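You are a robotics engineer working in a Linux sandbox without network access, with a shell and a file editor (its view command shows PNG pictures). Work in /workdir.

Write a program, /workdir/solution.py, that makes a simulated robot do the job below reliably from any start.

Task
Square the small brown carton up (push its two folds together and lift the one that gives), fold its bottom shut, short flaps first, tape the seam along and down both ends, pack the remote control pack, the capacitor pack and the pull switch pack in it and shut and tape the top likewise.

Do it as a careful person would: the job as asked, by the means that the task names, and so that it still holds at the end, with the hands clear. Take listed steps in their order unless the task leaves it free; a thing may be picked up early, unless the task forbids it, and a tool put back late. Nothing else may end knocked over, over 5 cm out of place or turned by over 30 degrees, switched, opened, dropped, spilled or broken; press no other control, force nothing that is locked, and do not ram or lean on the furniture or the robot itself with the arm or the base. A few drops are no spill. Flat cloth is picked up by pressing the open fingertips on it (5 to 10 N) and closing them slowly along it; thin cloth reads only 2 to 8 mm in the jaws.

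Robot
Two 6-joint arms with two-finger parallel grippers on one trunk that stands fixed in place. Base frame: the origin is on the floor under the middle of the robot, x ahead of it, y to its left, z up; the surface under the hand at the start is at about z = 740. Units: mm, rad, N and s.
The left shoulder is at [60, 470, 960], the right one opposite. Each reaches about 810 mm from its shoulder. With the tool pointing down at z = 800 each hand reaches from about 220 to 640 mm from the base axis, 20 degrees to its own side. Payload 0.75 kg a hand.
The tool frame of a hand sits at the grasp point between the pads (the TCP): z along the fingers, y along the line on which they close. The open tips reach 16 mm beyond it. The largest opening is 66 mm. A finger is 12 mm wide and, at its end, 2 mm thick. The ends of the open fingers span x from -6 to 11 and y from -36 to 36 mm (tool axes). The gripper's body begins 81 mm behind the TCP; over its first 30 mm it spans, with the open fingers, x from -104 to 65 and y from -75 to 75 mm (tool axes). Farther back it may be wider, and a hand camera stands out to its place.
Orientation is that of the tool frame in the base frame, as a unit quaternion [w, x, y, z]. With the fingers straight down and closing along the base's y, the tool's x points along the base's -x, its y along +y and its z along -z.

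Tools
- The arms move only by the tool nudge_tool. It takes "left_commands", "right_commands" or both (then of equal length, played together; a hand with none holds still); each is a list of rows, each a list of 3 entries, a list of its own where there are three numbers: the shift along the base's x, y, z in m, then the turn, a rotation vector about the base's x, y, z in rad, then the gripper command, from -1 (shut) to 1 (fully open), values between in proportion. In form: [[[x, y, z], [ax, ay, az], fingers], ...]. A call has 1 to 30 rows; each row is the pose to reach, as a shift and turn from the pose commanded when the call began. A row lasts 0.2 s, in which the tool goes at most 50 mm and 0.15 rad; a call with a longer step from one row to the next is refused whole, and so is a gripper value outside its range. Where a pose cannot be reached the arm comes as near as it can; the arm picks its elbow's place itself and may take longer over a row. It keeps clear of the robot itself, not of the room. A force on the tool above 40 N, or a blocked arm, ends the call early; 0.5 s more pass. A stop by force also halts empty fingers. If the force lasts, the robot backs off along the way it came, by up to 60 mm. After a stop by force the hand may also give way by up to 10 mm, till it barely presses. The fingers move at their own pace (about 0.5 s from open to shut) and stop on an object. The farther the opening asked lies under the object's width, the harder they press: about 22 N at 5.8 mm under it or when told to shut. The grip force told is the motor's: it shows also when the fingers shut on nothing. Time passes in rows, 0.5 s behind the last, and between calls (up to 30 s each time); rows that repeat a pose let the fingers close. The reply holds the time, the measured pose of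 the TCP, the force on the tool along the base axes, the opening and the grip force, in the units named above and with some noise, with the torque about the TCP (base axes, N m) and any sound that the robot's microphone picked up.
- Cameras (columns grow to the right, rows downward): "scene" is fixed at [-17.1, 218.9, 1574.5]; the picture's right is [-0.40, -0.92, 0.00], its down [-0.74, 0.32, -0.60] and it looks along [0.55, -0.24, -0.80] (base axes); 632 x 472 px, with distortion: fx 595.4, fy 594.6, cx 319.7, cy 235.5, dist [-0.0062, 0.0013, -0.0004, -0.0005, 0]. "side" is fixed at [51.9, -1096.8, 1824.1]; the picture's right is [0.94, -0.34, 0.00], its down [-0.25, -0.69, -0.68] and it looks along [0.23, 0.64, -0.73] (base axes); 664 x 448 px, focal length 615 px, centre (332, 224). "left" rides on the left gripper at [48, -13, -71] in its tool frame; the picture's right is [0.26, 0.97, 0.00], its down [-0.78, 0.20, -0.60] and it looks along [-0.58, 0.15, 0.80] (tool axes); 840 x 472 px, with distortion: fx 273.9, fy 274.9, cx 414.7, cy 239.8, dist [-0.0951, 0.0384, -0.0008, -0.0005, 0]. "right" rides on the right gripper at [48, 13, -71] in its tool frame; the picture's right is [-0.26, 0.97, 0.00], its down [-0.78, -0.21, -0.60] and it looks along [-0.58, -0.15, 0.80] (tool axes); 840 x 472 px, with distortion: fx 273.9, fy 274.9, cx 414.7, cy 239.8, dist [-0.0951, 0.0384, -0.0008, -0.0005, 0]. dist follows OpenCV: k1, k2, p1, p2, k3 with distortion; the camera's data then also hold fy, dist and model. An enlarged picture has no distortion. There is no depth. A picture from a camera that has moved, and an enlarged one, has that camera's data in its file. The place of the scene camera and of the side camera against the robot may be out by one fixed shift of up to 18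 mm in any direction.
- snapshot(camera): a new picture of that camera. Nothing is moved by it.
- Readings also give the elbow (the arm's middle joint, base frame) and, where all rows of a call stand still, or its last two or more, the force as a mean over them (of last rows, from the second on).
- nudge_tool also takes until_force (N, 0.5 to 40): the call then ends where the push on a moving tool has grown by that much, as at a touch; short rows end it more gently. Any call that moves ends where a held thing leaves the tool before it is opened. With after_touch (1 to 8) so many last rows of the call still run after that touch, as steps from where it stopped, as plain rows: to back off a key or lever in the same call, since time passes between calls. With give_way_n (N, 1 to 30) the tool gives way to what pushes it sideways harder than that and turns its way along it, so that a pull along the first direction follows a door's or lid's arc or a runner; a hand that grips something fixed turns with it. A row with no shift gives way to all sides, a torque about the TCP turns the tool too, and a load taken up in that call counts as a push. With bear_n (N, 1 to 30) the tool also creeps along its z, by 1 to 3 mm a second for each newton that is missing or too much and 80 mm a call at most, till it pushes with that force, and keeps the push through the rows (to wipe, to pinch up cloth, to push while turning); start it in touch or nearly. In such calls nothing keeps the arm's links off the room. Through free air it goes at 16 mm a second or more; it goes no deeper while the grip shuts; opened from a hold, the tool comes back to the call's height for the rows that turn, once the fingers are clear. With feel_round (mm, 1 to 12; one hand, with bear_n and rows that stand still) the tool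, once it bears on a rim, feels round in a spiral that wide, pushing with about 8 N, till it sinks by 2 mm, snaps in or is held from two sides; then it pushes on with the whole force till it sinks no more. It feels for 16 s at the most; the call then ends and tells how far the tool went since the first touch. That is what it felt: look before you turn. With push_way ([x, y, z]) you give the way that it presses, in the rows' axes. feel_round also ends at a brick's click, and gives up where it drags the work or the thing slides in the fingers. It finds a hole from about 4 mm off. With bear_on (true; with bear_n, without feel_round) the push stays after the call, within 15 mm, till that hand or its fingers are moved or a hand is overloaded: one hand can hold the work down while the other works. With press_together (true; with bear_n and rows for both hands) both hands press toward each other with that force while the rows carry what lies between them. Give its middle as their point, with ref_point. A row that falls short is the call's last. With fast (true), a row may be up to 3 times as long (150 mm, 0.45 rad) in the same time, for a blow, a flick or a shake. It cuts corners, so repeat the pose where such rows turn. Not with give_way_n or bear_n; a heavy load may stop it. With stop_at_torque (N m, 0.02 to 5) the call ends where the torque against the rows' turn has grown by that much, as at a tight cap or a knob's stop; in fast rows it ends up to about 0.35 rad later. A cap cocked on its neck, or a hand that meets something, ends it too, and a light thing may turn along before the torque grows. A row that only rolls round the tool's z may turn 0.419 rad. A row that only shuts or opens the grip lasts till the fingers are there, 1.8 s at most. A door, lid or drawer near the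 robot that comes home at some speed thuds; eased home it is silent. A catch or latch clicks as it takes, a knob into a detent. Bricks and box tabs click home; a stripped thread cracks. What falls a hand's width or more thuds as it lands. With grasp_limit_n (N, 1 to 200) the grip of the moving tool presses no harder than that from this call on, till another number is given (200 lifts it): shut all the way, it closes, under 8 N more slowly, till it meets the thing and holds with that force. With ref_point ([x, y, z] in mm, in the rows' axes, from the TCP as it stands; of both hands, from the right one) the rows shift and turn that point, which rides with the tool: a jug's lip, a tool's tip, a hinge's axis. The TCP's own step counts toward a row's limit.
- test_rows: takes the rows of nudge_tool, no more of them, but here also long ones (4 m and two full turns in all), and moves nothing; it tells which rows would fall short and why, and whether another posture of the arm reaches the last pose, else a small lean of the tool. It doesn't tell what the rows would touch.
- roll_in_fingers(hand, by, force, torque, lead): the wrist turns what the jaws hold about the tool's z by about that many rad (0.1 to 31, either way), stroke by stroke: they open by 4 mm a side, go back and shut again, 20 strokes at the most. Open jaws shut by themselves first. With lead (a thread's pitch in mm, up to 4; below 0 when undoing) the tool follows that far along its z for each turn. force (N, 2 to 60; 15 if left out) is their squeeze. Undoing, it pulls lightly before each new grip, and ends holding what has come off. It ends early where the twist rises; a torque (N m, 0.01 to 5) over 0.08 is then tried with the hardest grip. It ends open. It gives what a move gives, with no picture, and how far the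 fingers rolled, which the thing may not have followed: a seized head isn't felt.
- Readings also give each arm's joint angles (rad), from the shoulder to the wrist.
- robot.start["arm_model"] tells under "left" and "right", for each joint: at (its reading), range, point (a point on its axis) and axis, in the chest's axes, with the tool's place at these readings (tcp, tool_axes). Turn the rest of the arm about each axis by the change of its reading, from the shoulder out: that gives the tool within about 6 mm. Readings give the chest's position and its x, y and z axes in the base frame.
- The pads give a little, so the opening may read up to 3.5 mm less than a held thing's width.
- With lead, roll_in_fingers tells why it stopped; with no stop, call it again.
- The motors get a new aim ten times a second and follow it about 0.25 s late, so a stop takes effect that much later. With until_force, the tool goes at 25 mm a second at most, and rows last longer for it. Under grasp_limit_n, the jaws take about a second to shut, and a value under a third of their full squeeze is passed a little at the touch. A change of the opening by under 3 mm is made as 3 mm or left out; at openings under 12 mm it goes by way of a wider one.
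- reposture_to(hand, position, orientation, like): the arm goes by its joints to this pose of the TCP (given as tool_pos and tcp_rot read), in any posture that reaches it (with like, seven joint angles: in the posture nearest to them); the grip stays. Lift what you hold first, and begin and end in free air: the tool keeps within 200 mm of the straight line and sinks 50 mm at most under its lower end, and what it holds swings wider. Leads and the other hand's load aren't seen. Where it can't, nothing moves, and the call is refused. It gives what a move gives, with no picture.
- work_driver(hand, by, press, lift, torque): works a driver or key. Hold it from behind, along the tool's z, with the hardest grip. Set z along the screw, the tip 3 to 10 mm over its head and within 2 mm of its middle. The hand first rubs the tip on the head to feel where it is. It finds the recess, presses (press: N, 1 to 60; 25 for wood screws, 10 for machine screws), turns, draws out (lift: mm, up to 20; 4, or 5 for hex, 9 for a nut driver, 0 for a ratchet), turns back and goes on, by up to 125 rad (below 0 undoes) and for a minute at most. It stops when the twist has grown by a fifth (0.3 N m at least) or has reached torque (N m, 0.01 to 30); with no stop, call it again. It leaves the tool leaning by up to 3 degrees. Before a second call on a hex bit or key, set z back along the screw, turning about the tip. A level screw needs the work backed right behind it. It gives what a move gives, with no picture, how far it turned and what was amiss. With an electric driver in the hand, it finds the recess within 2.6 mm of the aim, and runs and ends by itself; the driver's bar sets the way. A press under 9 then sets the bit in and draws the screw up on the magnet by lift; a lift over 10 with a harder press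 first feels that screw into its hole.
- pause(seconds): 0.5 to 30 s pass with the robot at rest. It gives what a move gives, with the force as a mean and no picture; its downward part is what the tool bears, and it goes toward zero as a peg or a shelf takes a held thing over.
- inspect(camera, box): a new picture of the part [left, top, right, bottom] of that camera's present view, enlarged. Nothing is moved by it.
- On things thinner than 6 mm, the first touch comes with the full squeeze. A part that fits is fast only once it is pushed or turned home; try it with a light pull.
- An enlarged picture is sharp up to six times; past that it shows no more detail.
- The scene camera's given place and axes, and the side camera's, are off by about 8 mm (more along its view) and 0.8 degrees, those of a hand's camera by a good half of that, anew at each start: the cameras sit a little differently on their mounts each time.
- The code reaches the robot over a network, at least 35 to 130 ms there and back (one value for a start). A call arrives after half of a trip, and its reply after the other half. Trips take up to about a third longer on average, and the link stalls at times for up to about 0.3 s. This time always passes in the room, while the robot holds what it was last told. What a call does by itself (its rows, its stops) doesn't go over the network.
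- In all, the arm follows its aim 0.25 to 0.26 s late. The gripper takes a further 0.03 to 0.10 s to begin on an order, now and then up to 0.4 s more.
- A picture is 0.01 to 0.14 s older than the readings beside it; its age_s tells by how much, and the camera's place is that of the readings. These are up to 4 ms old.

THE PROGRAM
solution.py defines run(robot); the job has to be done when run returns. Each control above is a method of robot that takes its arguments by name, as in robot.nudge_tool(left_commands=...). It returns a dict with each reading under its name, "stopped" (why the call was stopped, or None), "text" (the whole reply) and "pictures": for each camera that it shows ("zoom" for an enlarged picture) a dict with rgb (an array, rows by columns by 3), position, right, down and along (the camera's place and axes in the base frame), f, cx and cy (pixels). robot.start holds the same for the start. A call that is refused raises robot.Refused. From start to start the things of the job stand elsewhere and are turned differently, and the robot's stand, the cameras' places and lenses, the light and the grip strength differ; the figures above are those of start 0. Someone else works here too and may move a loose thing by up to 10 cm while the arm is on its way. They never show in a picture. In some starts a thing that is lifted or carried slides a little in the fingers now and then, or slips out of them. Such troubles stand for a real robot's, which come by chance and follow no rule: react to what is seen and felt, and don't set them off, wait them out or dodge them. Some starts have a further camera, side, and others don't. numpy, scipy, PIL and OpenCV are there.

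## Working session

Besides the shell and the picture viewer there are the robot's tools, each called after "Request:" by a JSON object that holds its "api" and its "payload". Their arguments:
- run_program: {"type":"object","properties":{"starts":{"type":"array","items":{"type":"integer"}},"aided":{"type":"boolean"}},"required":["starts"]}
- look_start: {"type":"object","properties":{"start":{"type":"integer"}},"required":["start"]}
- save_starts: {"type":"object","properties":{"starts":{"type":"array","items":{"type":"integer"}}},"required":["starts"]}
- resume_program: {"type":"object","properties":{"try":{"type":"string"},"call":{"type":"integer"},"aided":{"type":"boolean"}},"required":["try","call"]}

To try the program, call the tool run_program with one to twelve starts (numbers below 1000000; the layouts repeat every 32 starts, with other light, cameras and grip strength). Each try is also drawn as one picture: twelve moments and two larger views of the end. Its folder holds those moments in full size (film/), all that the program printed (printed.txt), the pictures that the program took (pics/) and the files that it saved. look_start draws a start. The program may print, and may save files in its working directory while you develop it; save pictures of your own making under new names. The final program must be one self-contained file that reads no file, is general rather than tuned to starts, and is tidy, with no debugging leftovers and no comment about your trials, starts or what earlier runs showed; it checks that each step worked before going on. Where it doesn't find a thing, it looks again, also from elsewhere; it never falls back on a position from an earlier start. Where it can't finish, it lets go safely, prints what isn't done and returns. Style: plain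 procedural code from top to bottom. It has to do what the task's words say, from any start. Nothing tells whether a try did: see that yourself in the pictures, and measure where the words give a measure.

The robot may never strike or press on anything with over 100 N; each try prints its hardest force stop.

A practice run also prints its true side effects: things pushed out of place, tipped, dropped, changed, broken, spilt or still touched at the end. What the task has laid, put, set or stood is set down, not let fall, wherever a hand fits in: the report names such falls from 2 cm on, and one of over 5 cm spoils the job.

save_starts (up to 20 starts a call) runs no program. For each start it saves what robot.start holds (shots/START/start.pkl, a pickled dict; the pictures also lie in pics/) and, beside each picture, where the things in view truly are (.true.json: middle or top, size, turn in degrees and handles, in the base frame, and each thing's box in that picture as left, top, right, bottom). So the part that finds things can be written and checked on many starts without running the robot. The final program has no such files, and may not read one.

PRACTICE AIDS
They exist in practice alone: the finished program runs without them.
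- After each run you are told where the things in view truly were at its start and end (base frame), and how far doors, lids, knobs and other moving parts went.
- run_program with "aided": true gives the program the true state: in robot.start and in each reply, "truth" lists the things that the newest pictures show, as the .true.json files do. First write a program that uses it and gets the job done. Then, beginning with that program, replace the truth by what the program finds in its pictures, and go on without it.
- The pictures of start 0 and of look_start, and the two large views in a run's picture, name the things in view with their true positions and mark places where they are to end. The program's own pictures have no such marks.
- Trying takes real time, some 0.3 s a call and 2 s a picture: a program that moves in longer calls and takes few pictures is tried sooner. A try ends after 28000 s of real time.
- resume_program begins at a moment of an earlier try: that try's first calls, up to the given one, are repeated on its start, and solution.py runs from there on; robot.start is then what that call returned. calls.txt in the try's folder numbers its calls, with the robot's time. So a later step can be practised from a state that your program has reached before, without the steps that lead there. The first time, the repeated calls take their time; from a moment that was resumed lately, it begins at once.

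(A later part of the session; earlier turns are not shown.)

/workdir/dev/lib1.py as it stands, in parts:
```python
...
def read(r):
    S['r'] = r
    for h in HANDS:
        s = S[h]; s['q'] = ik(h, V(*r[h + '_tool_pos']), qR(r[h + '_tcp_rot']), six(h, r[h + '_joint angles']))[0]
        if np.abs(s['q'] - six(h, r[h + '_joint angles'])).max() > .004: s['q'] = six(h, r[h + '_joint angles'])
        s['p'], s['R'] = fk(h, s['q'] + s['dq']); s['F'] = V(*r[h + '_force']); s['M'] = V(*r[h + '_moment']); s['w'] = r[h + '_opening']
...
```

```bash
cd /workdir; ls runs/116_start164/pics | grep png | awk -F_ '$1>=355 && $1<=430' | tr '\n' ' '; cat tools/mont.py | head -30
```

```text
357_right.png 372_left.png 375_right.png 390_left.png 394_right.png 407_left.png 410_right.png 425_left.png 428_right.png import sys, cv2, numpy as np
out=sys.argv[1]; cols=int(sys.argv[2]); w=int(sys.argv[3]); fs=sys.argv[4:]
ims=[]
for f in fs:
    im=cv2.imread(f); h=int(im.shape[0]*w/im.shape[1]); im=cv2.resize(im,(w,h),interpolation=cv2.INTER_AREA if w<im.shape[1] else cv2.INTER_CUBIC)
    cv2.putText(im,f.split('/')[-1][:-4],(4,16),0,0.5,(0,255,255),1); ims.append(im)
H=max(i.shape[0] for i in ims)
ims=[np.vstack([i,np.zeros((H-i.shape[0],w,3),np.uint8)]) for i in ims]
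while len(ims)%cols: ims.append(np.zeros_like(ims[0]))
cv2.imwrite(out,np.vstack([np.hstack(ims[i:i+cols]) for i in range(0,len(ims),cols)]))
```

```bash
cd /workdir; P=runs/116_start164/pics; python tools/mont.py /tmp/m.png 3 620 $P/357_right.png $P/372_left.png $P/375_right.png $P/390_left.png $P/394_right.png $P/407_left.png $P/410_right.png $P/425_left.png $P/428_right.png; ls runs/118_start164 runs/118_start164/pics | head -40
```

```text
runs/118_start164:
18.pkl
19.pkl
20.pkl
21.pkl
22.pkl
calls.txt
film
film.png
log.txt
pics
pics.pkl
printed.txt
solution.py
trace.txt

runs/118_start164/pics:
470_left.json
470_left.png
472_right.json
472_right.png
475_right.json
475_right.png
477_right.json
477_right.png
479_right.json
479_right.png
481_right.json
481_right.png
494_right.json
494_right.png
496_right.json
496_right.png
501_left.json
501_left.png
517_left.json
517_left.png
519_right.json
519_right.png
521_right.json
```

View /tmp/m.png

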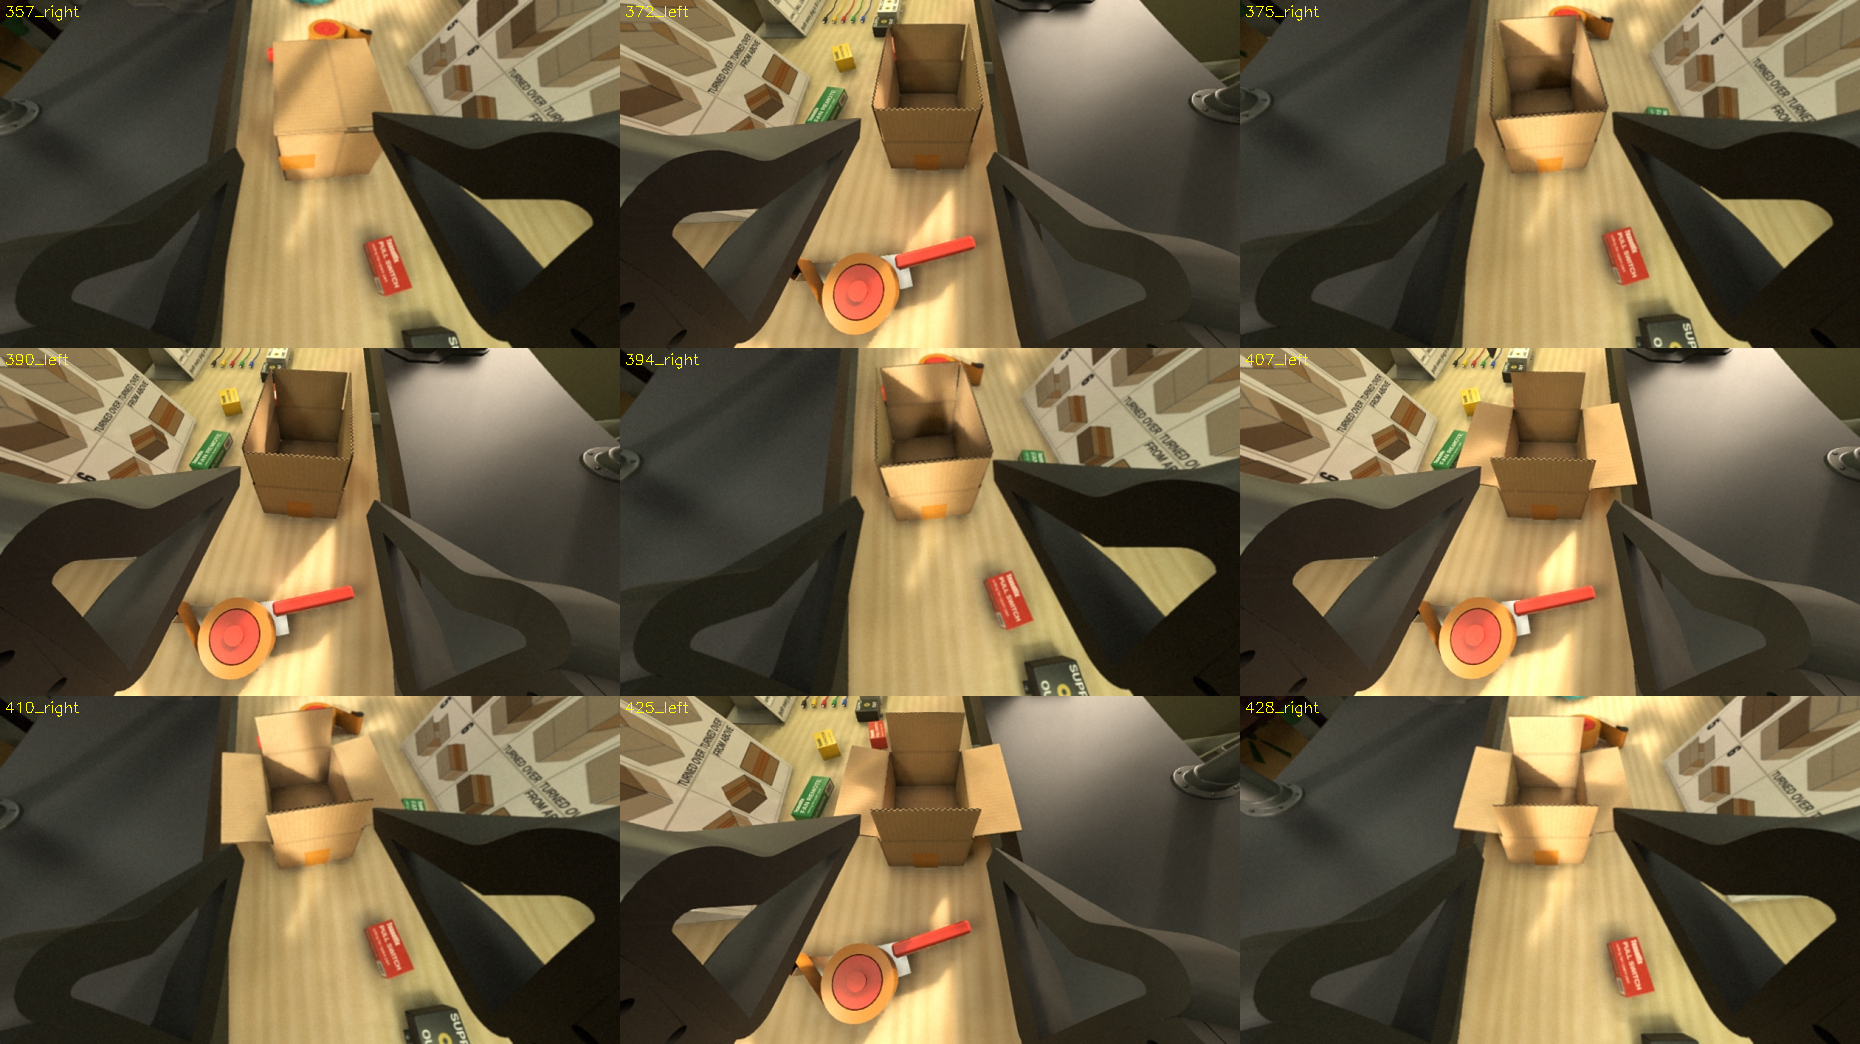

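```bash
cd /workdir; P=runs/116_start164/pics; python tools/mont.py /tmp/m.png 3 620 $P/425_left.png $P/432_right.png $P/436_right.png $P/438_right.png $P/444_right.png $P/449_left.png $P/464_left.png $P/466_right.png $P/470_right.png; cat runs/118_start164/trace.txt | cut -c1-170 | head -40
```

```text
359 820 stroke_pack+22 l[328 266 1040] F[0 -1 1] w0 c[251 -14 91 90 -86 -1 -77 -1] z792
360 822 stroke_pack+22 l[458 68 981] F[-5 5 0] w0 c[251 -14 91 90 -86 -1 -77 -1] z792
361 825 stroke_pack+23 l[503 26 827] F[-5 7 1] w0 c[251 -14 91 90 -86 -1 -77 -1] z792
362 825 stroke_pack+24 l[501 26 824] F[-6 7 0] w0 c[251 -14 91 90 -86 -1 -77 -1] z792
363 827 stroke_pack+26 l[499 27 808] F[0 0 12] w0 c[251 -14 91 90 -86 -1 -77 -1] z792
364 830 stroke_pack+27 l[495 73 789] F[4 -4 -1] w0 c[251 -14 91 90 -86 -1 -77 -1] z792
365 833 stroke_pack+28 l[500 70 974] F[3 -3 -3] w0 c[251 -14 91 90 -86 -1 -77 -1] z792
366 834 stroke_pack+29 l[501 70 980] F[-1 2 -3] w66 c[251 -14 91 90 -86 -1 -77 -1] z792
367 836 stroke_pack+29 l[334 320 1032] F[5 0 -1] w66 c[251 -14 91 90 -86 -1 -77 -1] z792
368 838 stroke_pack+30 r[431 -84 1038] F[-5 -4 -2] w66 c[251 -14 91 90 -86 -1 -77 -1] z792
370 840 stroke_pack+30 r[445 -98 1018] F[6 3 1] w66 c[251 -14 91 90 -86 -1 -77 -1] z792
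372 842 stroke_pack+30 r[335 -316 1038] F[4 0 0] w66 c[251 -14 91 90 -86 -1 -77 -1] z792
373 864 pack+8 l[457 43 1002] F[-5 8 -2] w66 c[251 -14 91 90 -86 -1 -77 -1] z792
374 866 pack+9 l[454 44 842] F[1 0 2] w66 c[251 -14 91 90 -86 -1 -77 -1] z792
375 867 pack+10 l[454 40 839] F[-4 8 0] w66 c[251 -14 91 90 -86 -1 -77 -1] z792
377 868 pack+21 l[470 39 809] F[-4 6 2] w66 c[251 -14 91 90 -86 -1 -77 -1] z792
378 869 pack+21 l[467 41 803] F[1 -1 1] w66 c[251 -14 91 90 -88 -1 -77 -1] z792
379 870 pack+21 l[482 39 776] F[-4 6 3] w66 c[258 -14 91 90 -102 -1 -77 -1] z798
380 871 pack+21 l[488 40 765] F[-4 6 4] w66 c[262 -14 91 90 -105 -1 -77 -1] z800
381 871 pack+21 l[486 42 761] F[4 -6 -2] w66 c[262 -15 93 88 -105 -1 -77 -1] z802
382 873 pack+21 l[485 43 760] F[7 -7 0] w49 c[261 -15 93 88 -105 -1 -77 -1] z802
383 875 pack+23 l[481 42 814] F[1 -2 -4] w49 c[251 -15 91 90 -86 -1 -77 -1] z792
384 881 pack+24 l[282 -22 851] F[0 0 2] w49 c[251 -15 91 90 -86 -1 -76 -1] z792
385 882 pack+25 l[281 -26 854] F[-1 1 -4] w49 c[251 -15 91 90 -86 -1 -76 -1] z792
386 884 pack+27 l[283 -22 786] F[0 -1 1] w49 c[251 -15 91 90 -86 -1 -76 -1] z792
387 885 pack+28 l[283 -22 785] F[0 3 2] w57 c[256 -14 90 90 -86 -1 -76 -1] z792
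388 887 pack+29 l[283 -24 950] F[0 -2 -2] w57 c[256 -14 90 90 -86 -1 -76 -1] z792
396 898 pack+8 r[598 -310 1007] F[-10 -1 -3] w66 c[256 -14 90 90 -86 -1 -76 -1] z792
397 900 pack+9 r[614 -311 844] F[0 -1 2] w66 c[256 -14 90 90 -86 -1 -76 -1] z792
399 901 pack+21 r[608 -296 812] F[1 0 2] w66 c[256 -14 90 90 -86 -1 -76 -1] z792
400 902 pack+21 r[608 -300 809] F[8 1 -2] w66 c[256 -14 90 90 -86 -1 -76 -1] z792
401 903 pack+21 r[611 -287 784] F[-7 -1 2] w66 c[256 -14 90 90 -86 -1 -76 -1] z792
402 904 pack+21 r[612 -281 774] F[-6 -1 2] w66 c[256 -14 90 90 -86 -1 -76 -1] z792
403 904 pack+21 r[612 -281 772] F[-4 -2 2] w66 c[256 -14 90 90 -86 -1 -76 -1] z792
404 906 pack+21 r[611 -281 771] F[-2 1 3] w55 c[256 -14 90 90 -86 -1 -76 -1] z792
405 908 pack+23 r[608 -282 823] F[1 0 -5] w53 c[256 -14 90 90 -86 -1 -76 -1] z792
406 914 pack+24 r[221 25 955] F[1 0 1] w53 c[256 -14 90 90 -86 -1 -76 -1] z792
407 916 pack+24 r[222 25 859] F[-1 1 2] w53 c[256 -14 90 90 -86 -1 -76 -1] z792
408 917 pack+25 r[223 29 862] F[-2 -5 0] w53 c[256 -14 90 90 -86 -1 -76 -1] z792
409 919 pack+27 r[225 26 790] F[1 2 2] w52 c[255 -14 90 90 -86 -1 -76 -1] z792
```

View /tmp/m.png

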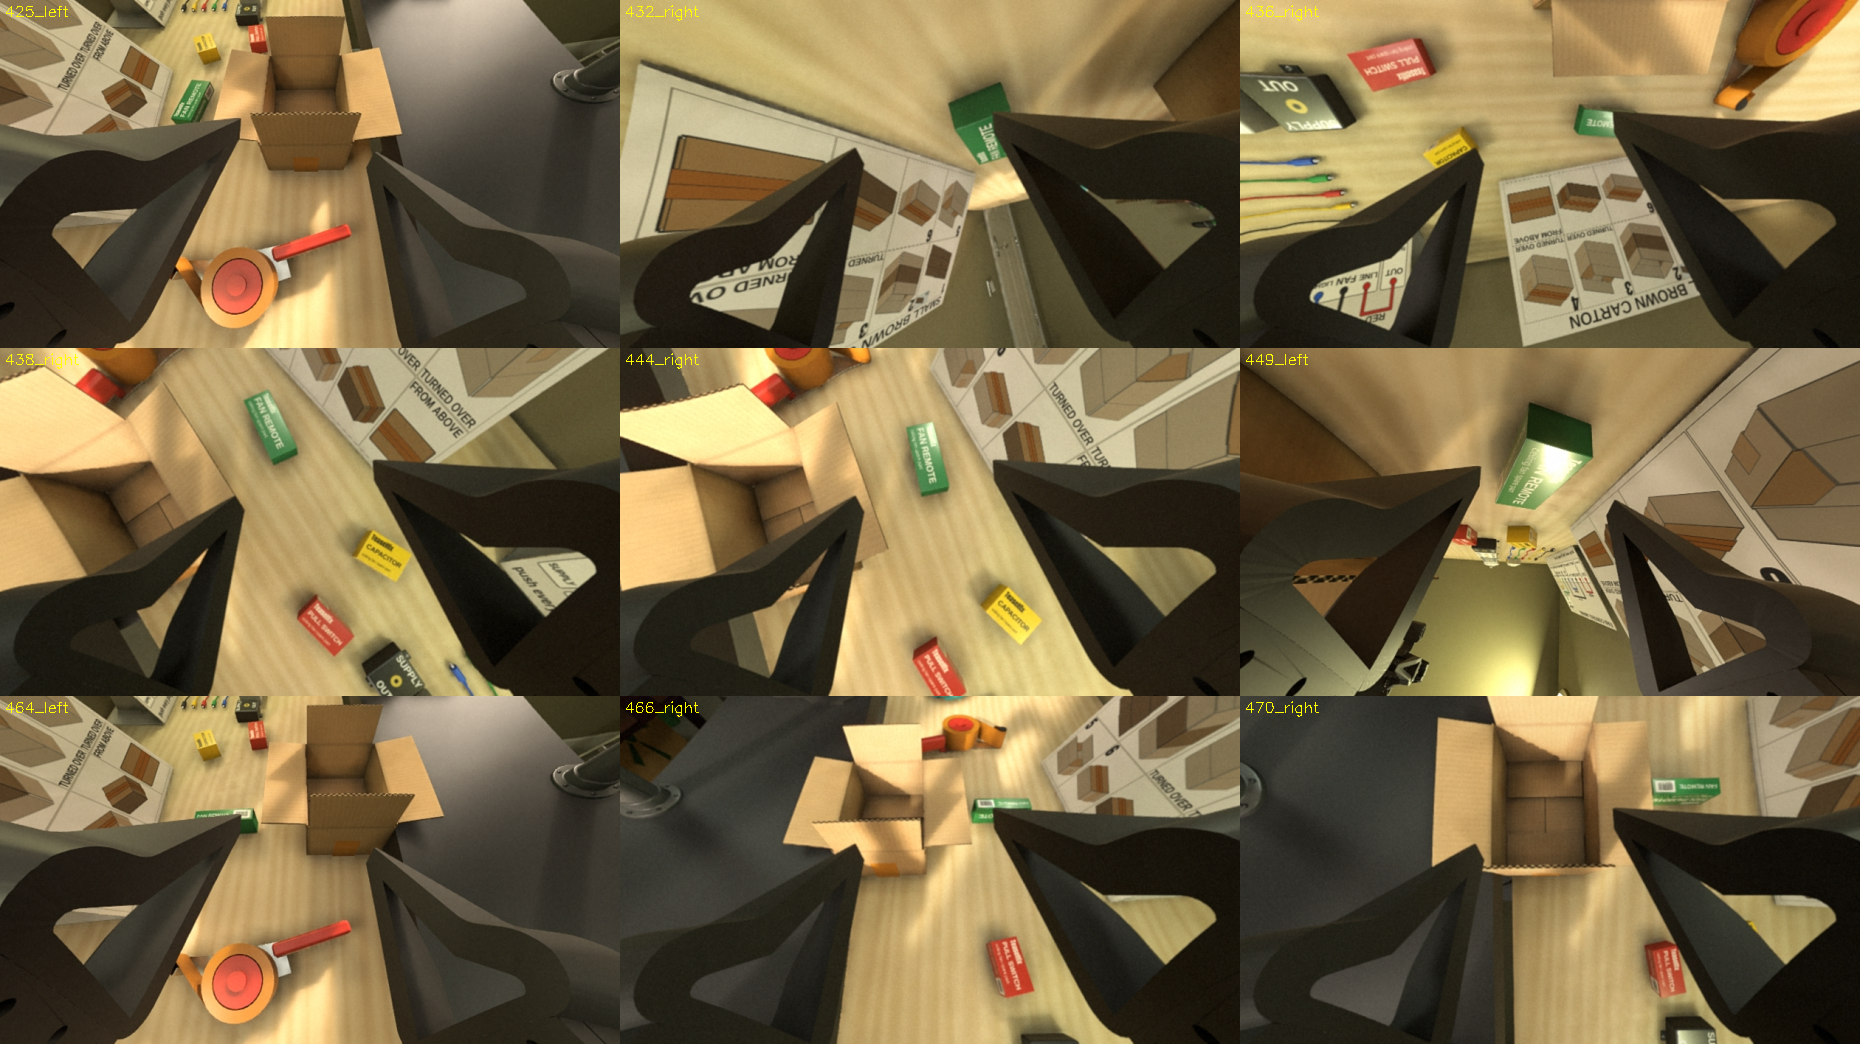

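```bash
cd /workdir; cat src/p[0-9]_*.py > solution.py; awk 'length>120' solution.py; grep -n "DEV\|truth" solution.py; python -c "import ast;ast.parse(open('solution.py').read())"; cp solution.py final_119.py; rm -rf src_119; cp -r src src_119; cat tools/dall.sh; nproc
```

```text
#!/bin/bash
cd /workdir; (OMP_NUM_THREADS=1 python3 tools/dry2.py 0 1 2 3 4 5 6 7 8 9 10 11 24 "$@" > /tmp/d1.txt &  OMP_NUM_THREADS=1 python3 tools/dry2.py 12 13 14 15 16 17 18 19 20 21 22 23 "$@" > /tmp/d2.txt; wait); grep -hv " time " /tmp/d1.txt; echo; grep -hv " time " /tmp/d2.txt
2
```

Request:
{"api": "run_program", "payload": {"starts": [170,171,172,173,175,176]}}

```text
start 170: the program ran to its end; ended at 912 s after 484 calls; force stops 0; side effects: none; picture: runs/119_start170/film.png
truly, at the start (base frame, mm): small brown carton middle [329.0, 128.0, 742.0], turned -81.0 degrees; remote control pack middle [557.0, 46.0, 755.0], turned -95.0 degrees; small brown carton inside top [285.0, 120.0, 818.0], turned -81.0 degrees; capacitor pack middle [559.0, -139.0, 759.0], turned -79.0 degrees; pull switch pack middle [468.0, -195.0, 757.0], turned -74.0 degrees; small brown carton left top flap middle [407.0, 176.0, 748.0], turned to 0.0 degrees (shut 90.0, open 0.0); small brown carton left wall middle [323.0, 162.0, 748.0], turned to 2.0 degrees (shut 90.0, open 0.0); small brown carton front top flap middle [416.0, 142.0, 742.0], turned to 0.0 degrees (shut 90.0, open 0.0); small brown carton left bottom flap middle [239.0, 149.0, 748.0], turned to 0.0 degrees (shut 90.0, open 0.0); small brown carton front bottom flap middle [241.0, 113.0, 742.0], turned to 0.0 degrees (shut 90.0, open 0.0); small brown carton back wall middle [352.0, -20.0, 751.0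], turned to 178.0 degrees (shut 90.0, open 0.0); small brown carton back bottom flap middle [265.0, -35.0, 751.0], turned to 0.0 degrees (shut 90.0, open 0.0); small brown carton back top flap middle [440.0, -6.0, 751.0], turned to 0.0 degrees (shut 90.0, open 0.0); red tape gun middle [403.0, 417.0, 769.0], turned 19.0 degrees; carton leaflet middle [767.0, 78.0, 873.0], turned -104.0 degrees
truly, at the end (base frame, mm): small brown carton middle [406.0, -54.0, 792.0], turned -137.0 degrees; remote control pack middle [360.0, -37.0, 762.0], turned -141.0 degrees; small brown carton inside top [354.0, 2.0, 748.0], turned -137.0 degrees; capacitor pack middle [372.0, 63.0, 766.0], turned -135.0 degrees; pull switch pack middle [302.0, 5.0, 764.0], turned -139.0 degrees; red tape gun middle [400.0, 418.0, 769.0], turned 19.0 degrees; small brown carton right top flap middle [298.0, -49.0, 839.0], turned to 90.0 degrees (shut 90.0, open 0.0); small brown carton left top flap middle [407.0, 51.0, 839.0], turned to 90.0 degrees (shut 90.0, open 0.0); small brown carton right wall middle [270.0, -75.0, 792.0], turned to 88.8 degrees (shut 90.0, open 0.0); small brown carton back top flap middle [325.0, 28.0, 843.0], turned to 90.3 degrees (shut 90.0, open 0.0); small brown carton front top flap middle [380.0, -26.0, 843.0], turned to 90.3 degrees (shut 90.0, open 0.0); small brown carton left wall middle [434.0, 77.0, 792.0], turned to 88.8 degrees (shut 90.0, open 0.0); small brown carton back wall middle [299.0, 56.0, 792.0], turned to 91.2 degrees (shut 90.0, open 0.0); small brown carton left bottom flap middle [407.0, 51.0, 745.0], turned to 89.7 degrees (shut 90.0, open 0.0); blue plug middle [604.0, -408.0, 746.0], turned 179.0 degrees; small brown carton back bottom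 flap middle [325.0, 28.0, 742.0], turned to 90.0 degrees (shut 90.0, open 0.0)
truly, parts that move: small brown carton left top flap turns from 90 (shut) to 0 (open) degrees: 0 at the start, -3.6 to 134.4 on the way, 90 at the end; small brown carton left wall turns from 90 (shut) to 0 (open) degrees: 2 at the start, 2 to 135 on the way, 88.8 at the end; small brown carton front top flap turns from 90 (shut) to 0 (open) degrees: 0 at the start, -136.2 to 90.4 on the way, 90.3 at the end; small brown carton left bottom flap turns from 90 (shut) to 0 (open) degrees: 0 at the start, -0.3 to 141.2 on the way, 89.7 at the end; small brown carton front bottom flap turns from 90 (shut) to 0 (open) degrees: 0 at the start, 0 to 90.4 on the way, 90 at the end; small brown carton back wall turns from 90 (shut) to 0 (open) degrees: 178 at the start, 45 to 178 on the way, 91.2 at the end; small brown carton back bottom flap turns from 90 (shut) to 0 (open) degrees: 0 at the start, 0 to 90.4 on the way, 90 at the end; small brown carton back top flap turns from 90 (shut) to 0 (open) degrees: 0 at the start, -128.3 to 90.5 on the way, 90.3 at the end

start 171: the program ran to its end; ended at 1067 s after 553 calls; force stops 0; side effects: none; picture: runs/119_start171/film.png
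truly, at the start (base frame, mm): small brown carton middle [413.0, 215.0, 742.0], turned -91.0 degrees; remote control pack middle [607.0, 71.0, 755.0], turned -99.0 degrees; small brown carton inside top [368.0, 216.0, 818.0], turned -91.0 degrees; capacitor pack middle [608.0, -130.0, 759.0], turned -96.0 degrees; pull switch pack middle [509.0, -156.0, 757.0], turned -96.0 degrees; red tape gun middle [456.0, 459.0, 769.0], turned 9.0 degrees; small brown carton left wall middle [414.0, 250.0, 748.0], turned to 2.0 degrees (shut 90.0, open 0.0); small brown carton left top flap middle [499.0, 249.0, 748.0], turned to 0.0 degrees (shut 90.0, open 0.0); small brown carton left bottom flap middle [329.0, 252.0, 748.0], turned to 0.0 degrees (shut 90.0, open 0.0); small brown carton front top flap middle [502.0, 213.0, 742.0], turned to 0.0 degrees (shut 90.0, open 0.0); small brown carton front bottom flap middle [324.0, 217.0, 742.0], turned to 0.0 degrees (shut 90.0, open 0.0); small brown carton back wall middle [410.0, 65.0, 751.0], turned to 178.0 degrees (shut 90.0, open 0.0); small brown carton back top flap middle [499.0, 64.0, 751.0], turned to 0.0 degrees (shut 90.0, open 0.0); small brown carton back bottom flap middle [321.0, 67.0, 751.0], turned to 0.0 degrees (shut 90.0, open 0.0); carton leaflet middle [784.0, 137.0, 873.0], turned -86.0 degrees
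truly, at the end (base frame, mm): small brown carton middle [410.0, -57.0, 792.0], turned -135.0 degrees; remote control pack middle [356.0, -45.0, 762.0], turned -139.0 degrees; small brown carton inside top [355.0, -4.0, 748.0], turned -135.0 degrees; capacitor pack middle [370.0, 61.0, 766.0], turned -121.0 degrees; pull switch pack middle [302.0, -6.0, 764.0], turned -136.0 degrees; small brown carton right top flap middle [302.0, -56.0, 839.0], turned to 90.0 degrees (shut 90.0, open 0.0); red tape gun middle [452.0, 458.0, 769.0], turned 10.0 degrees; small brown carton left top flap middle [406.0, 48.0, 839.0], turned to 90.0 degrees (shut 90.0, open 0.0); small brown carton right wall middle [276.0, -84.0, 792.0], turned to 88.9 degrees (shut 90.0, open 0.0); small brown carton front top flap middle [383.0, -31.0, 843.0], turned to 90.3 degrees (shut 90.0, open 0.0); small brown carton back top flap middle [326.0, 22.0, 843.0], turned to 90.3 degrees (shut 90.0, open 0.0); small brown carton left wall middle [433.0, 75.0, 792.0], turned to 88.9 degrees (shut 90.0, open 0.0); small brown carton back wall middle [299.0, 49.0, 792.0], turned to 91.1 degrees (shut 90.0, open 0.0); small brown carton left bottom flap middle [406.0, 48.0, 745.0], turned to 89.7 degrees (shut 90.0, open 0.0); small brown carton front bottom flap middle [383.0, -31.0, 742.0], turned to 90.0 degrees (shut 90.0, open 0.0); small brown carton back bottom flap middle [326.0, 22.0, 742.0], turned to 90.0 degrees (shut 90.0, open 0.0)
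truly, parts that move: small brown carton left wall turns from 90 (shut) to 0 (open) degrees: 2 at the start, 2 to 135 on the way, 88.9 at the end; small brown carton left top flap turns from 90 (shut) to 0 (open) degrees: 0 at the start, -4 to 134.4 on the way, 90 at the end; small brown carton left bottom flap turns from 90 (shut) to 0 (open) degrees: 0 at the start, -2.3 to 141.1 on the way, 89.7 at the end; small brown carton front top flap turns from 90 (shut) to 0 (open) degrees: 0 at the start, -130.1 to 90.3 on the way, 90.3 at the end; small brown carton front bottom flap turns from 90 (shut) to 0 (open) degrees: 0 at the start, -1.5 to 90.3 on the way, 90 at the end; small brown carton back wall turns from 90 (shut) to 0 (open) degrees: 178 at the start, 45 to 178 on the way, 91.1 at the end; small brown carton back top flap turns from 90 (shut) to 0 (open) degrees: 0 at the start, -131.9 to 90.4 on the way, 90.3 at the end; small brown carton back bottom flap turns from 90 (shut) to 0 (open) degrees: 0 at the start, -1.1 to 90.3 on the way, 90 at the end

start 172: the program ran to its end; ended at 1831 s after 942 calls; force stops 0; side effects: none; picture: runs/119_start172/film.png
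truly, at the start (base frame, mm): small brown carton middle [414.0, 132.0, 742.0], turned -106.0 degrees; remote control pack middle [558.0, -71.0, 755.0], turned -90.0 degrees; small brown carton inside top [372.0, 144.0, 818.0], turned -106.0 degrees; capacitor pack middle [596.0, -249.0, 759.0], turned -61.0 degrees; pull switch pack middle [483.0, -245.0, 757.0], turned -115.0 degrees; small brown carton back wall middle [373.0, -12.0, 751.0], turned to 178.0 degrees (shut 90.0, open 0.0); small brown carton back bottom flap middle [287.0, 12.0, 751.0], turned to 0.0 degrees (shut 90.0, open 0.0); small brown carton back top flap middle [458.0, -37.0, 751.0], turned to 0.0 degrees (shut 90.0, open 0.0); small brown carton left bottom flap middle [343.0, 189.0, 748.0], turned to 0.0 degrees (shut 90.0, open 0.0); small brown carton front bottom flap middle [329.0, 156.0, 742.0], turned to 0.0 degrees (shut 90.0, open 0.0); small brown carton left wall middle [424.0, 165.0, 748.0], turned to 2.0 degrees (shut 90.0, open 0.0); small brown carton left top flap middle [506.0, 142.0, 748.0], turned to 0.0 degrees (shut 90.0, open 0.0); small brown carton front top flap middle [500.0, 107.0, 742.0], turned to 0.0 degrees (shut 90.0, open 0.0); red tape gun middle [419.0, 377.0, 769.0], turned 11.0 degrees
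truly, at the end (base frame, mm): small brown carton middle [411.0, -52.0, 792.0], turned -135.0 degrees; remote control pack middle [395.0, -6.0, 762.0], turned -140.0 degrees; small brown carton inside top [356.0, 3.0, 748.0], turned -135.0 degrees; capacitor pack middle [372.0, 64.0, 766.0], turned -132.0 degrees; pull switch pack middle [299.0, 3.0, 764.0], turned -135.0 degrees; red tape gun middle [414.0, 378.0, 769.0], turned 12.0 degrees; small brown carton right top flap middle [303.0, -50.0, 839.0], turned to 90.0 degrees (shut 90.0, open 0.0); small brown carton right wall middle [276.0, -78.0, 792.0], turned to 88.8 degrees (shut 90.0, open 0.0); small brown carton left top flap middle [408.0, 53.0, 839.0], turned to 90.0 degrees (shut 90.0, open 0.0); small brown carton front top flap middle [384.0, -25.0, 843.0], turned to 90.3 degrees (shut 90.0, open 0.0); small brown carton back top flap middle [327.0, 28.0, 843.0], turned to 90.3 degrees (shut 90.0, open 0.0); small brown carton left wall middle [434.0, 81.0, 792.0], turned to 88.8 degrees (shut 90.0, open 0.0); small brown carton back wall middle [300.0, 55.0, 792.0], turned to 91.2 degrees (shut 90.0, open 0.0); small brown carton left bottom flap middle [408.0, 53.0, 745.0], turned to 89.7 degrees (shut 90.0, open 0.0); small brown carton front bottom flap middle [384.0, -25.0, 742.0], turned to 90.0 degrees (shut 90.0, open 0.0); blue plug middle [604.0, -458.0, 746.0], turned 179.0 degrees
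truly, parts that move: small brown carton back wall turns from 90 (shut) to 0 (open) degrees: 178 at the start, 45 to 178 on the way, 91.2 at the end; small brown carton back bottom flap turns from 90 (shut) to 0 (open) degrees: 0 at the start, -0.8 to 90.4 on the way, 90 at the end; small brown carton back top flap turns from 90 (shut) to 0 (open) degrees: 0 at the start, -127.4 to 90.4 on the way, 90.3 at the end; small brown carton left bottom flap turns from 90 (shut) to 0 (open) degrees: 0 at the start, -1.5 to 140.8 on the way, 89.7 at the end; small brown carton front bottom flap turns from 90 (shut) to 0 (open) degrees: 0 at the start, -0.8 to 90.4 on the way, 90 at the end; small brown carton left wall turns from 90 (shut) to 0 (open) degrees: 2 at the start, 2 to 135 on the way, 88.8 at the end; small brown carton left top flap turns from 90 (shut) to 0 (open) degrees: 0 at the start, -3.9 to 134.4 on the way, 90 at the end; small brown carton front top flap turns from 90 (shut) to 0 (open) degrees: 0 at the start, -136.2 to 90.4 on the way, 90.3 at the end
Stopped: could not tape the seam. Not done: shut and tape its top.

start 173: the program ran to its end; ended at 943 s after 466 calls; force stops 0; side effects: none; picture: runs/119_start173/film.png
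truly, at the start (base frame, mm): small brown carton middle [429.0, 34.0, 742.0], turned -107.0 degrees; remote control pack middle [582.0, -145.0, 755.0], turned -66.0 degrees; small brown carton inside top [387.0, 47.0, 818.0], turned -107.0 degrees; capacitor pack middle [600.0, -299.0, 759.0], turned -84.0 degrees; pull switch pack middle [522.0, -299.0, 757.0], turned -90.0 degrees; small brown carton left bottom flap middle [359.0, 92.0, 748.0], turned to 0.0 degrees (shut 90.0, open 0.0); small brown carton front bottom flap middle [344.0, 60.0, 742.0], turned to 0.0 degrees (shut 90.0, open 0.0); small brown carton left wall middle [440.0, 67.0, 748.0], turned to 2.0 degrees (shut 90.0, open 0.0); small brown carton back bottom flap middle [300.0, -83.0, 751.0], turned to 0.0 degrees (shut 90.0, open 0.0); small brown carton left top flap middle [521.0, 42.0, 748.0], turned to 0.0 degrees (shut 90.0, open 0.0); red tape gun middle [418.0, 262.0, 769.0], turned 5.0 degrees; small brown carton back wall middle [385.0, -109.0, 751.0], turned to 178.0 degrees (shut 90.0, open 0.0); small brown carton front top flap middle [514.0, 8.0, 742.0], turned to 0.0 degrees (shut 90.0, open 0.0); small brown carton right bottom flap middle [294.0, -118.0, 744.0], turned to -0.0 degrees (shut 90.0, open 0.0); small brown carton right wall middle [375.0, -143.0, 744.0], turned to 2.0 degrees (shut 90.0, open 0.0); small brown carton back top flap middle [470.0, -136.0, 751.0], turned to 0.0 degrees (shut 90.0, open 0.0)
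truly, at the end (base frame, mm): small brown carton middle [403.0, -58.0, 792.0], turned -138.0 degrees; remote control pack middle [392.0, -8.0, 762.0], turned -137.0 degrees; small brown carton inside top [352.0, -1.0, 748.0], turned -138.0 degrees; capacitor pack middle [372.0, 61.0, 766.0], turned -135.0 degrees; pull switch pack middle [298.0, 2.0, 764.0], turned -139.0 degrees; red tape gun middle [416.0, 262.0, 769.0], turned 5.0 degrees; small brown carton right top flap middle [296.0, -50.0, 839.0], turned to 90.0 degrees (shut 90.0, open 0.0); small brown carton left top flap middle [406.0, 47.0, 839.0], turned to 90.0 degrees (shut 90.0, open 0.0); small brown carton back top flap middle [325.0, 27.0, 843.0], turned to 90.3 degrees (shut 90.0, open 0.0); small brown carton front top flap middle [378.0, -30.0, 843.0], turned to 90.3 degrees (shut 90.0, open 0.0); small brown carton right wall middle [268.0, -76.0, 792.0], turned to 89.1 degrees (shut 90.0, open 0.0); small brown carton left wall middle [435.0, 73.0, 792.0], turned to 89.1 degrees (shut 90.0, open 0.0); small brown carton back wall middle [299.0, 55.0, 792.0], turned to 90.9 degrees (shut 90.0, open 0.0); small brown carton left bottom flap middle [406.0, 47.0, 745.0], turned to 89.7 degrees (shut 90.0, open 0.0); small brown carton back bottom flap middle [325.0, 27.0, 742.0], turned to 90.0 degrees (shut 90.0, open 0.0); small brown carton front bottom flap middle [378.0, -30.0, 742.0], turned to 90.0 degrees (shut 90.0, open 0.0)
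truly, parts that move: small brown carton left bottom flap turns from 90 (shut) to 0 (open) degrees: 0 at the start, 0 to 141.3 on the way, 89.7 at the end; small brown carton front bottom flap turns from 90 (shut) to 0 (open) degrees: 0 at the start, 0 to 90.4 on the way, 90 at the end; small brown carton left wall turns from 90 (shut) to 0 (open) degrees: 2 at the start, 2 to 135 on the way, 89.1 at the end; small brown carton back bottom flap turns from 90 (shut) to 0 (open) degrees: 0 at the start, 0 to 90.4 on the way, 90 at the end; small brown carton left top flap turns from 90 (shut) to 0 (open) degrees: 0 at the start, -1.7 to 134.4 on the way, 90 at the end; small brown carton back wall turns from 90 (shut) to 0 (open) degrees: 178 at the start, 45 to 178 on the way, 90.9 at the end; small brown carton front top flap turns from 90 (shut) to 0 (open) degrees: 0 at the start, -135 to 90.4 on the way, 90.3 at the end; small brown carton right bottom flap turns from 90 (shut) to 0 (open) degrees: -0 at the start, -4.9 to 140.7 on the way, 89.7 at the end

start 175: the program ran to its end; ended at 895 s after 463 calls; force stops 0; side effects: none; picture: runs/119_start175/film.png
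truly, at the start (base frame, mm): small brown carton middle [388.0, 9.0, 742.0], turned -101.0 degrees; remote control pack middle [569.0, -154.0, 755.0], turned -94.0 degrees; small brown carton inside top [344.0, 18.0, 818.0], turned -101.0 degrees; capacitor pack middle [589.0, -354.0, 759.0], turned -107.0 degrees; pull switch pack middle [507.0, -351.0, 757.0], turned -84.0 degrees; small brown carton left bottom flap middle [311.0, 60.0, 748.0], turned to 0.0 degrees (shut 90.0, open 0.0); small brown carton left wall middle [394.0, 44.0, 748.0], turned to 2.0 degrees (shut 90.0, open 0.0); small brown carton front bottom flap middle [301.0, 26.0, 742.0], turned to 0.0 degrees (shut 90.0, open 0.0); small brown carton left top flap middle [478.0, 27.0, 748.0], turned to 0.0 degrees (shut 90.0, open 0.0); small brown carton front top flap middle [475.0, -8.0, 742.0], turned to 0.0 degrees (shut 90.0, open 0.0); red tape gun middle [420.0, 268.0, 769.0], turned 14.0 degrees; small brown carton back bottom flap middle [272.0, -121.0, 751.0], turned to 0.0 degrees (shut 90.0, open 0.0); small brown carton back wall middle [359.0, -138.0, 751.0], turned to 178.0 degrees (shut 90.0, open 0.0); small brown carton right wall middle [352.0, -173.0, 744.0], turned to 2.0 degrees (shut 90.0, open 0.0); small brown carton right top flap middle [436.0, -189.0, 744.0], turned to -0.0 degrees (shut 90.0, open 0.0); small brown carton back top flap middle [446.0, -155.0, 751.0], turned to 0.0 degrees (shut 90.0, open 0.0)
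truly, at the end (base frame, mm): small brown carton middle [398.0, -50.0, 792.0], turned -138.0 degrees; remote control pack middle [388.0, -4.0, 762.0], turned -139.0 degrees; small brown carton inside top [346.0, 6.0, 748.0], turned -138.0 degrees; capacitor pack middle [366.0, 67.0, 766.0], turned -136.0 degrees; pull switch pack middle [297.0, 12.0, 764.0], turned -138.0 degrees; red tape gun middle [421.0, 269.0, 769.0], turned 14.0 degrees; small brown carton left top flap middle [400.0, 55.0, 839.0], turned to 90.0 degrees (shut 90.0, open 0.0); small brown carton right top flap middle [290.0, -43.0, 839.0], turned to 90.0 degrees (shut 90.0, open 0.0); small brown carton back top flap middle [318.0, 34.0, 843.0], turned to 90.3 degrees (shut 90.0, open 0.0); small brown carton front top flap middle [372.0, -22.0, 843.0], turned to 90.3 degrees (shut 90.0, open 0.0); small brown carton left wall middle [428.0, 81.0, 792.0], turned to 89.1 degrees (shut 90.0, open 0.0); small brown carton right wall middle [262.0, -69.0, 792.0], turned to 89.1 degrees (shut 90.0, open 0.0); small brown carton back wall middle [293.0, 62.0, 792.0], turned to 90.9 degrees (shut 90.0, open 0.0); small brown carton left bottom flap middle [400.0, 55.0, 745.0], turned to 89.7 degrees (shut 90.0, open 0.0); small brown carton back bottom flap middle [318.0, 34.0, 742.0], turned to 90.0 degrees (shut 90.0, open 0.0); small brown carton front bottom flap middle [372.0, -22.0, 742.0], turned to 90.0 degrees (shut 90.0, open 0.0)
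truly, parts that move: small brown carton left bottom flap turns from 90 (shut) to 0 (open) degrees: 0 at the start, 0 to 140.4 on the way, 89.7 at the end; small brown carton left wall turns from 90 (shut) to 0 (open) degrees: 2 at the start, 2 to 135 on the way, 89.1 at the end; small brown carton front bottom flap turns from 90 (shut) to 0 (open) degrees: 0 at the start, 0 to 90.4 on the way, 90 at the end; small brown carton left top flap turns from 90 (shut) to 0 (open) degrees: 0 at the start, -3.8 to 134.4 on the way, 90 at the end; small brown carton front top flap turns from 90 (shut) to 0 (open) degrees: 0 at the start, -134.5 to 90.4 on the way, 90.3 at the end; small brown carton back bottom flap turns from 90 (shut) to 0 (open) degrees: 0 at the start, 0 to 90.4 on the way, 90 at the end; small brown carton back wall turns from 90 (shut) to 0 (open) degrees: 178 at the start, 45 to 178 on the way, 90.9 at the end; small brown carton right wall turns from 90 (shut) to 0 (open) degrees: 2 at the start, 2 to 135 on the way, 89.1 at the end

start 176: the program ran to its end; ended at 920 s after 484 calls; force stops 0; side effects: none; picture: runs/119_start176/film.png
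truly, at the start (base frame, mm): small brown carton middle [346.0, 141.0, 742.0], turned -90.0 degrees; remote control pack middle [588.0, 17.0, 755.0], turned -82.0 degrees; small brown carton inside top [301.0, 141.0, 818.0], turned -90.0 degrees; capacitor pack middle [578.0, -189.0, 759.0], turned -88.0 degrees; pull switch pack middle [507.0, -141.0, 757.0], turned -91.0 degrees; small brown carton right wall middle [346.0, -45.0, 744.0], turned to 2.0 degrees (shut 90.0, open 0.0); small brown carton back wall middle [346.0, -9.0, 751.0], turned to 178.0 degrees (shut 90.0, open 0.0); small brown carton right bottom flap middle [261.0, -44.0, 744.0], turned to -0.0 degrees (shut 90.0, open 0.0); small brown carton back bottom flap middle [257.0, -9.0, 751.0], turned to 0.0 degrees (shut 90.0, open 0.0); small brown carton right top flap middle [431.0, -44.0, 744.0], turned to -0.0 degrees (shut 90.0, open 0.0); small brown carton back top flap middle [435.0, -9.0, 751.0], turned to 0.0 degrees (shut 90.0, open 0.0); small brown carton left wall middle [346.0, 176.0, 748.0], turned to 2.0 degrees (shut 90.0, open 0.0); small brown carton left top flap middle [430.0, 176.0, 748.0], turned to 0.0 degrees (shut 90.0, open 0.0); small brown carton front top flap middle [434.0, 141.0, 742.0], turned to 0.0 degrees (shut 90.0, open 0.0); small brown carton left bottom flap middle [261.0, 176.0, 748.0], turned to 0.0 degrees (shut 90.0, open 0.0); small brown carton front bottom flap middle [257.0, 141.0, 742.0], turned to 0.0 degrees (shut 90.0, open 0.0)
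truly, at the end (base frame, mm): small brown carton middle [408.0, -53.0, 792.0], turned -135.0 degrees; remote control pack middle [362.0, -34.0, 762.0], turned -136.0 degrees; small brown carton inside top [354.0, 0.0, 748.0], turned -135.0 degrees; capacitor pack middle [368.0, 63.0, 766.0], turned -134.0 degrees; pull switch pack middle [299.0, -3.0, 764.0], turned -132.0 degrees; red tape gun middle [424.0, 441.0, 769.0], turned 13.0 degrees; small brown carton right top flap middle [301.0, -53.0, 839.0], turned to 90.3 degrees (shut 90.0, open 0.0); small brown carton left top flap middle [405.0, 52.0, 839.0], turned to 90.2 degrees (shut 90.0, open 0.0); small brown carton right wall middle [274.0, -80.0, 792.0], turned to 89.1 degrees (shut 90.0, open 0.0); small brown carton front top flap middle [381.0, -27.0, 843.0], turned to 90.3 degrees (shut 90.0, open 0.0); small brown carton back top flap middle [324.0, 26.0, 843.0], turned to 90.3 degrees (shut 90.0, open 0.0); small brown carton left wall middle [431.0, 80.0, 792.0], turned to 89.1 degrees (shut 90.0, open 0.0); small brown carton back wall middle [297.0, 53.0, 792.0], turned to 90.9 degrees (shut 90.0, open 0.0); blue plug middle [604.0, -408.0, 746.0], turned 179.0 degrees; small brown carton left bottom flap middle [405.0, 52.0, 745.0], turned to 89.7 degrees (shut 90.0, open 0.0); small brown carton front bottom flap middle [381.0, -27.0, 742.0], turned to 90.0 degrees (shut 90.0, open 0.0)
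truly, parts that move: small brown carton right wall turns from 90 (shut) to 0 (open) degrees: 2 at the start, 2 to 135 on the way, 89.1 at the end; small brown carton back wall turns from 90 (shut) to 0 (open) degrees: 178 at the start, 45 to 178 on the way, 90.9 at the end; small brown carton right bottom flap turns from 90 (shut) to 0 (open) degrees: -0 at the start, -2 to 141.1 on the way, 89.7 at the end; small brown carton back bottom flap turns from 90 (shut) to 0 (open) degrees: 0 at the start, 0 to 90.4 on the way, 90 at the end; small brown carton right top flap turns from 90 (shut) to 0 (open) degrees: -0 at the start, -4.5 to 138.7 on the way, 90.3 at the end; small brown carton back top flap turns from 90 (shut) to 0 (open) degrees: 0 at the start, -130.5 to 90.4 on the way, 90.3 at the end; small brown carton left wall turns from 90 (shut) to 0 (open) degrees: 2 at the start, 2 to 135 on the way, 89.1 at the end; small brown carton left top flap turns from 90 (shut) to 0 (open) degrees: 0 at the start, -4.5 to 134.5 on the way, 90.2 at the end
```

```bash
cd /workdir; cat tools/tapepics.py; python tools/tapepics.py /tmp/t.png runs/119_start*; for s in 170 171 172 173 175 176; do echo $s; cat runs/119_start$s/printed.txt; done; (nohup tools/dall.sh > /tmp/dall.txt 2>&1 &)
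```

```text
import sys, glob, json, os
import numpy as np
from PIL import Image, ImageDraw
rows = []
for run in sys.argv[2:]:
    pics = []
    for f in sorted(glob.glob(run + '/pics/*.json'), key=lambda f: int(os.path.basename(f).split('_')[0])):
        n = int(os.path.basename(f).split('_')[0])
        d = json.load(open(f))
        if n > 100 and ('left' in f or 'right' in f):
            pics.append((n, f, d))
    pairs = [(a, b) for a, b in zip(pics, pics[1:]) if 'left' in a[1] and 'right' in b[1] and b[0] - a[0] <= 4
             and all(1052 < v[2]['position'][2] < 1090 for v in (a, b)) and b[2]['position'][0] < 262]
    # last of the bottom's checks and last of the top's
    keep = [p for p, q in zip(pairs, pairs[1:] + [None]) if q is None or q[0][0] - p[0][0] > 150]
    row = Image.new('RGB', (4 * 330, 290))
    for i, (n, f, d) in enumerate([v for p in keep[-2:] for v in p]):
        im = Image.open(f[:-5] + '.png').convert('RGB').crop((415 - 135, 20, 415 + 135, 257)).resize((330, 290), Image.LANCZOS)
        ImageDraw.Draw(im).text((3, 3), '%s %s (%d checks)' % (os.path.basename(run), os.path.basename(f)[:-5], len(pairs)), fill=(0, 255, 255))
        row.paste(im, (330 * i, 0))
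    rows.append(np.array(row))
Image.fromarray(np.vstack(rows)).save(sys.argv[1])
170
171
172
Stopped: could not tape the seam. Not done: shut and tape its top.
173
175
176
```

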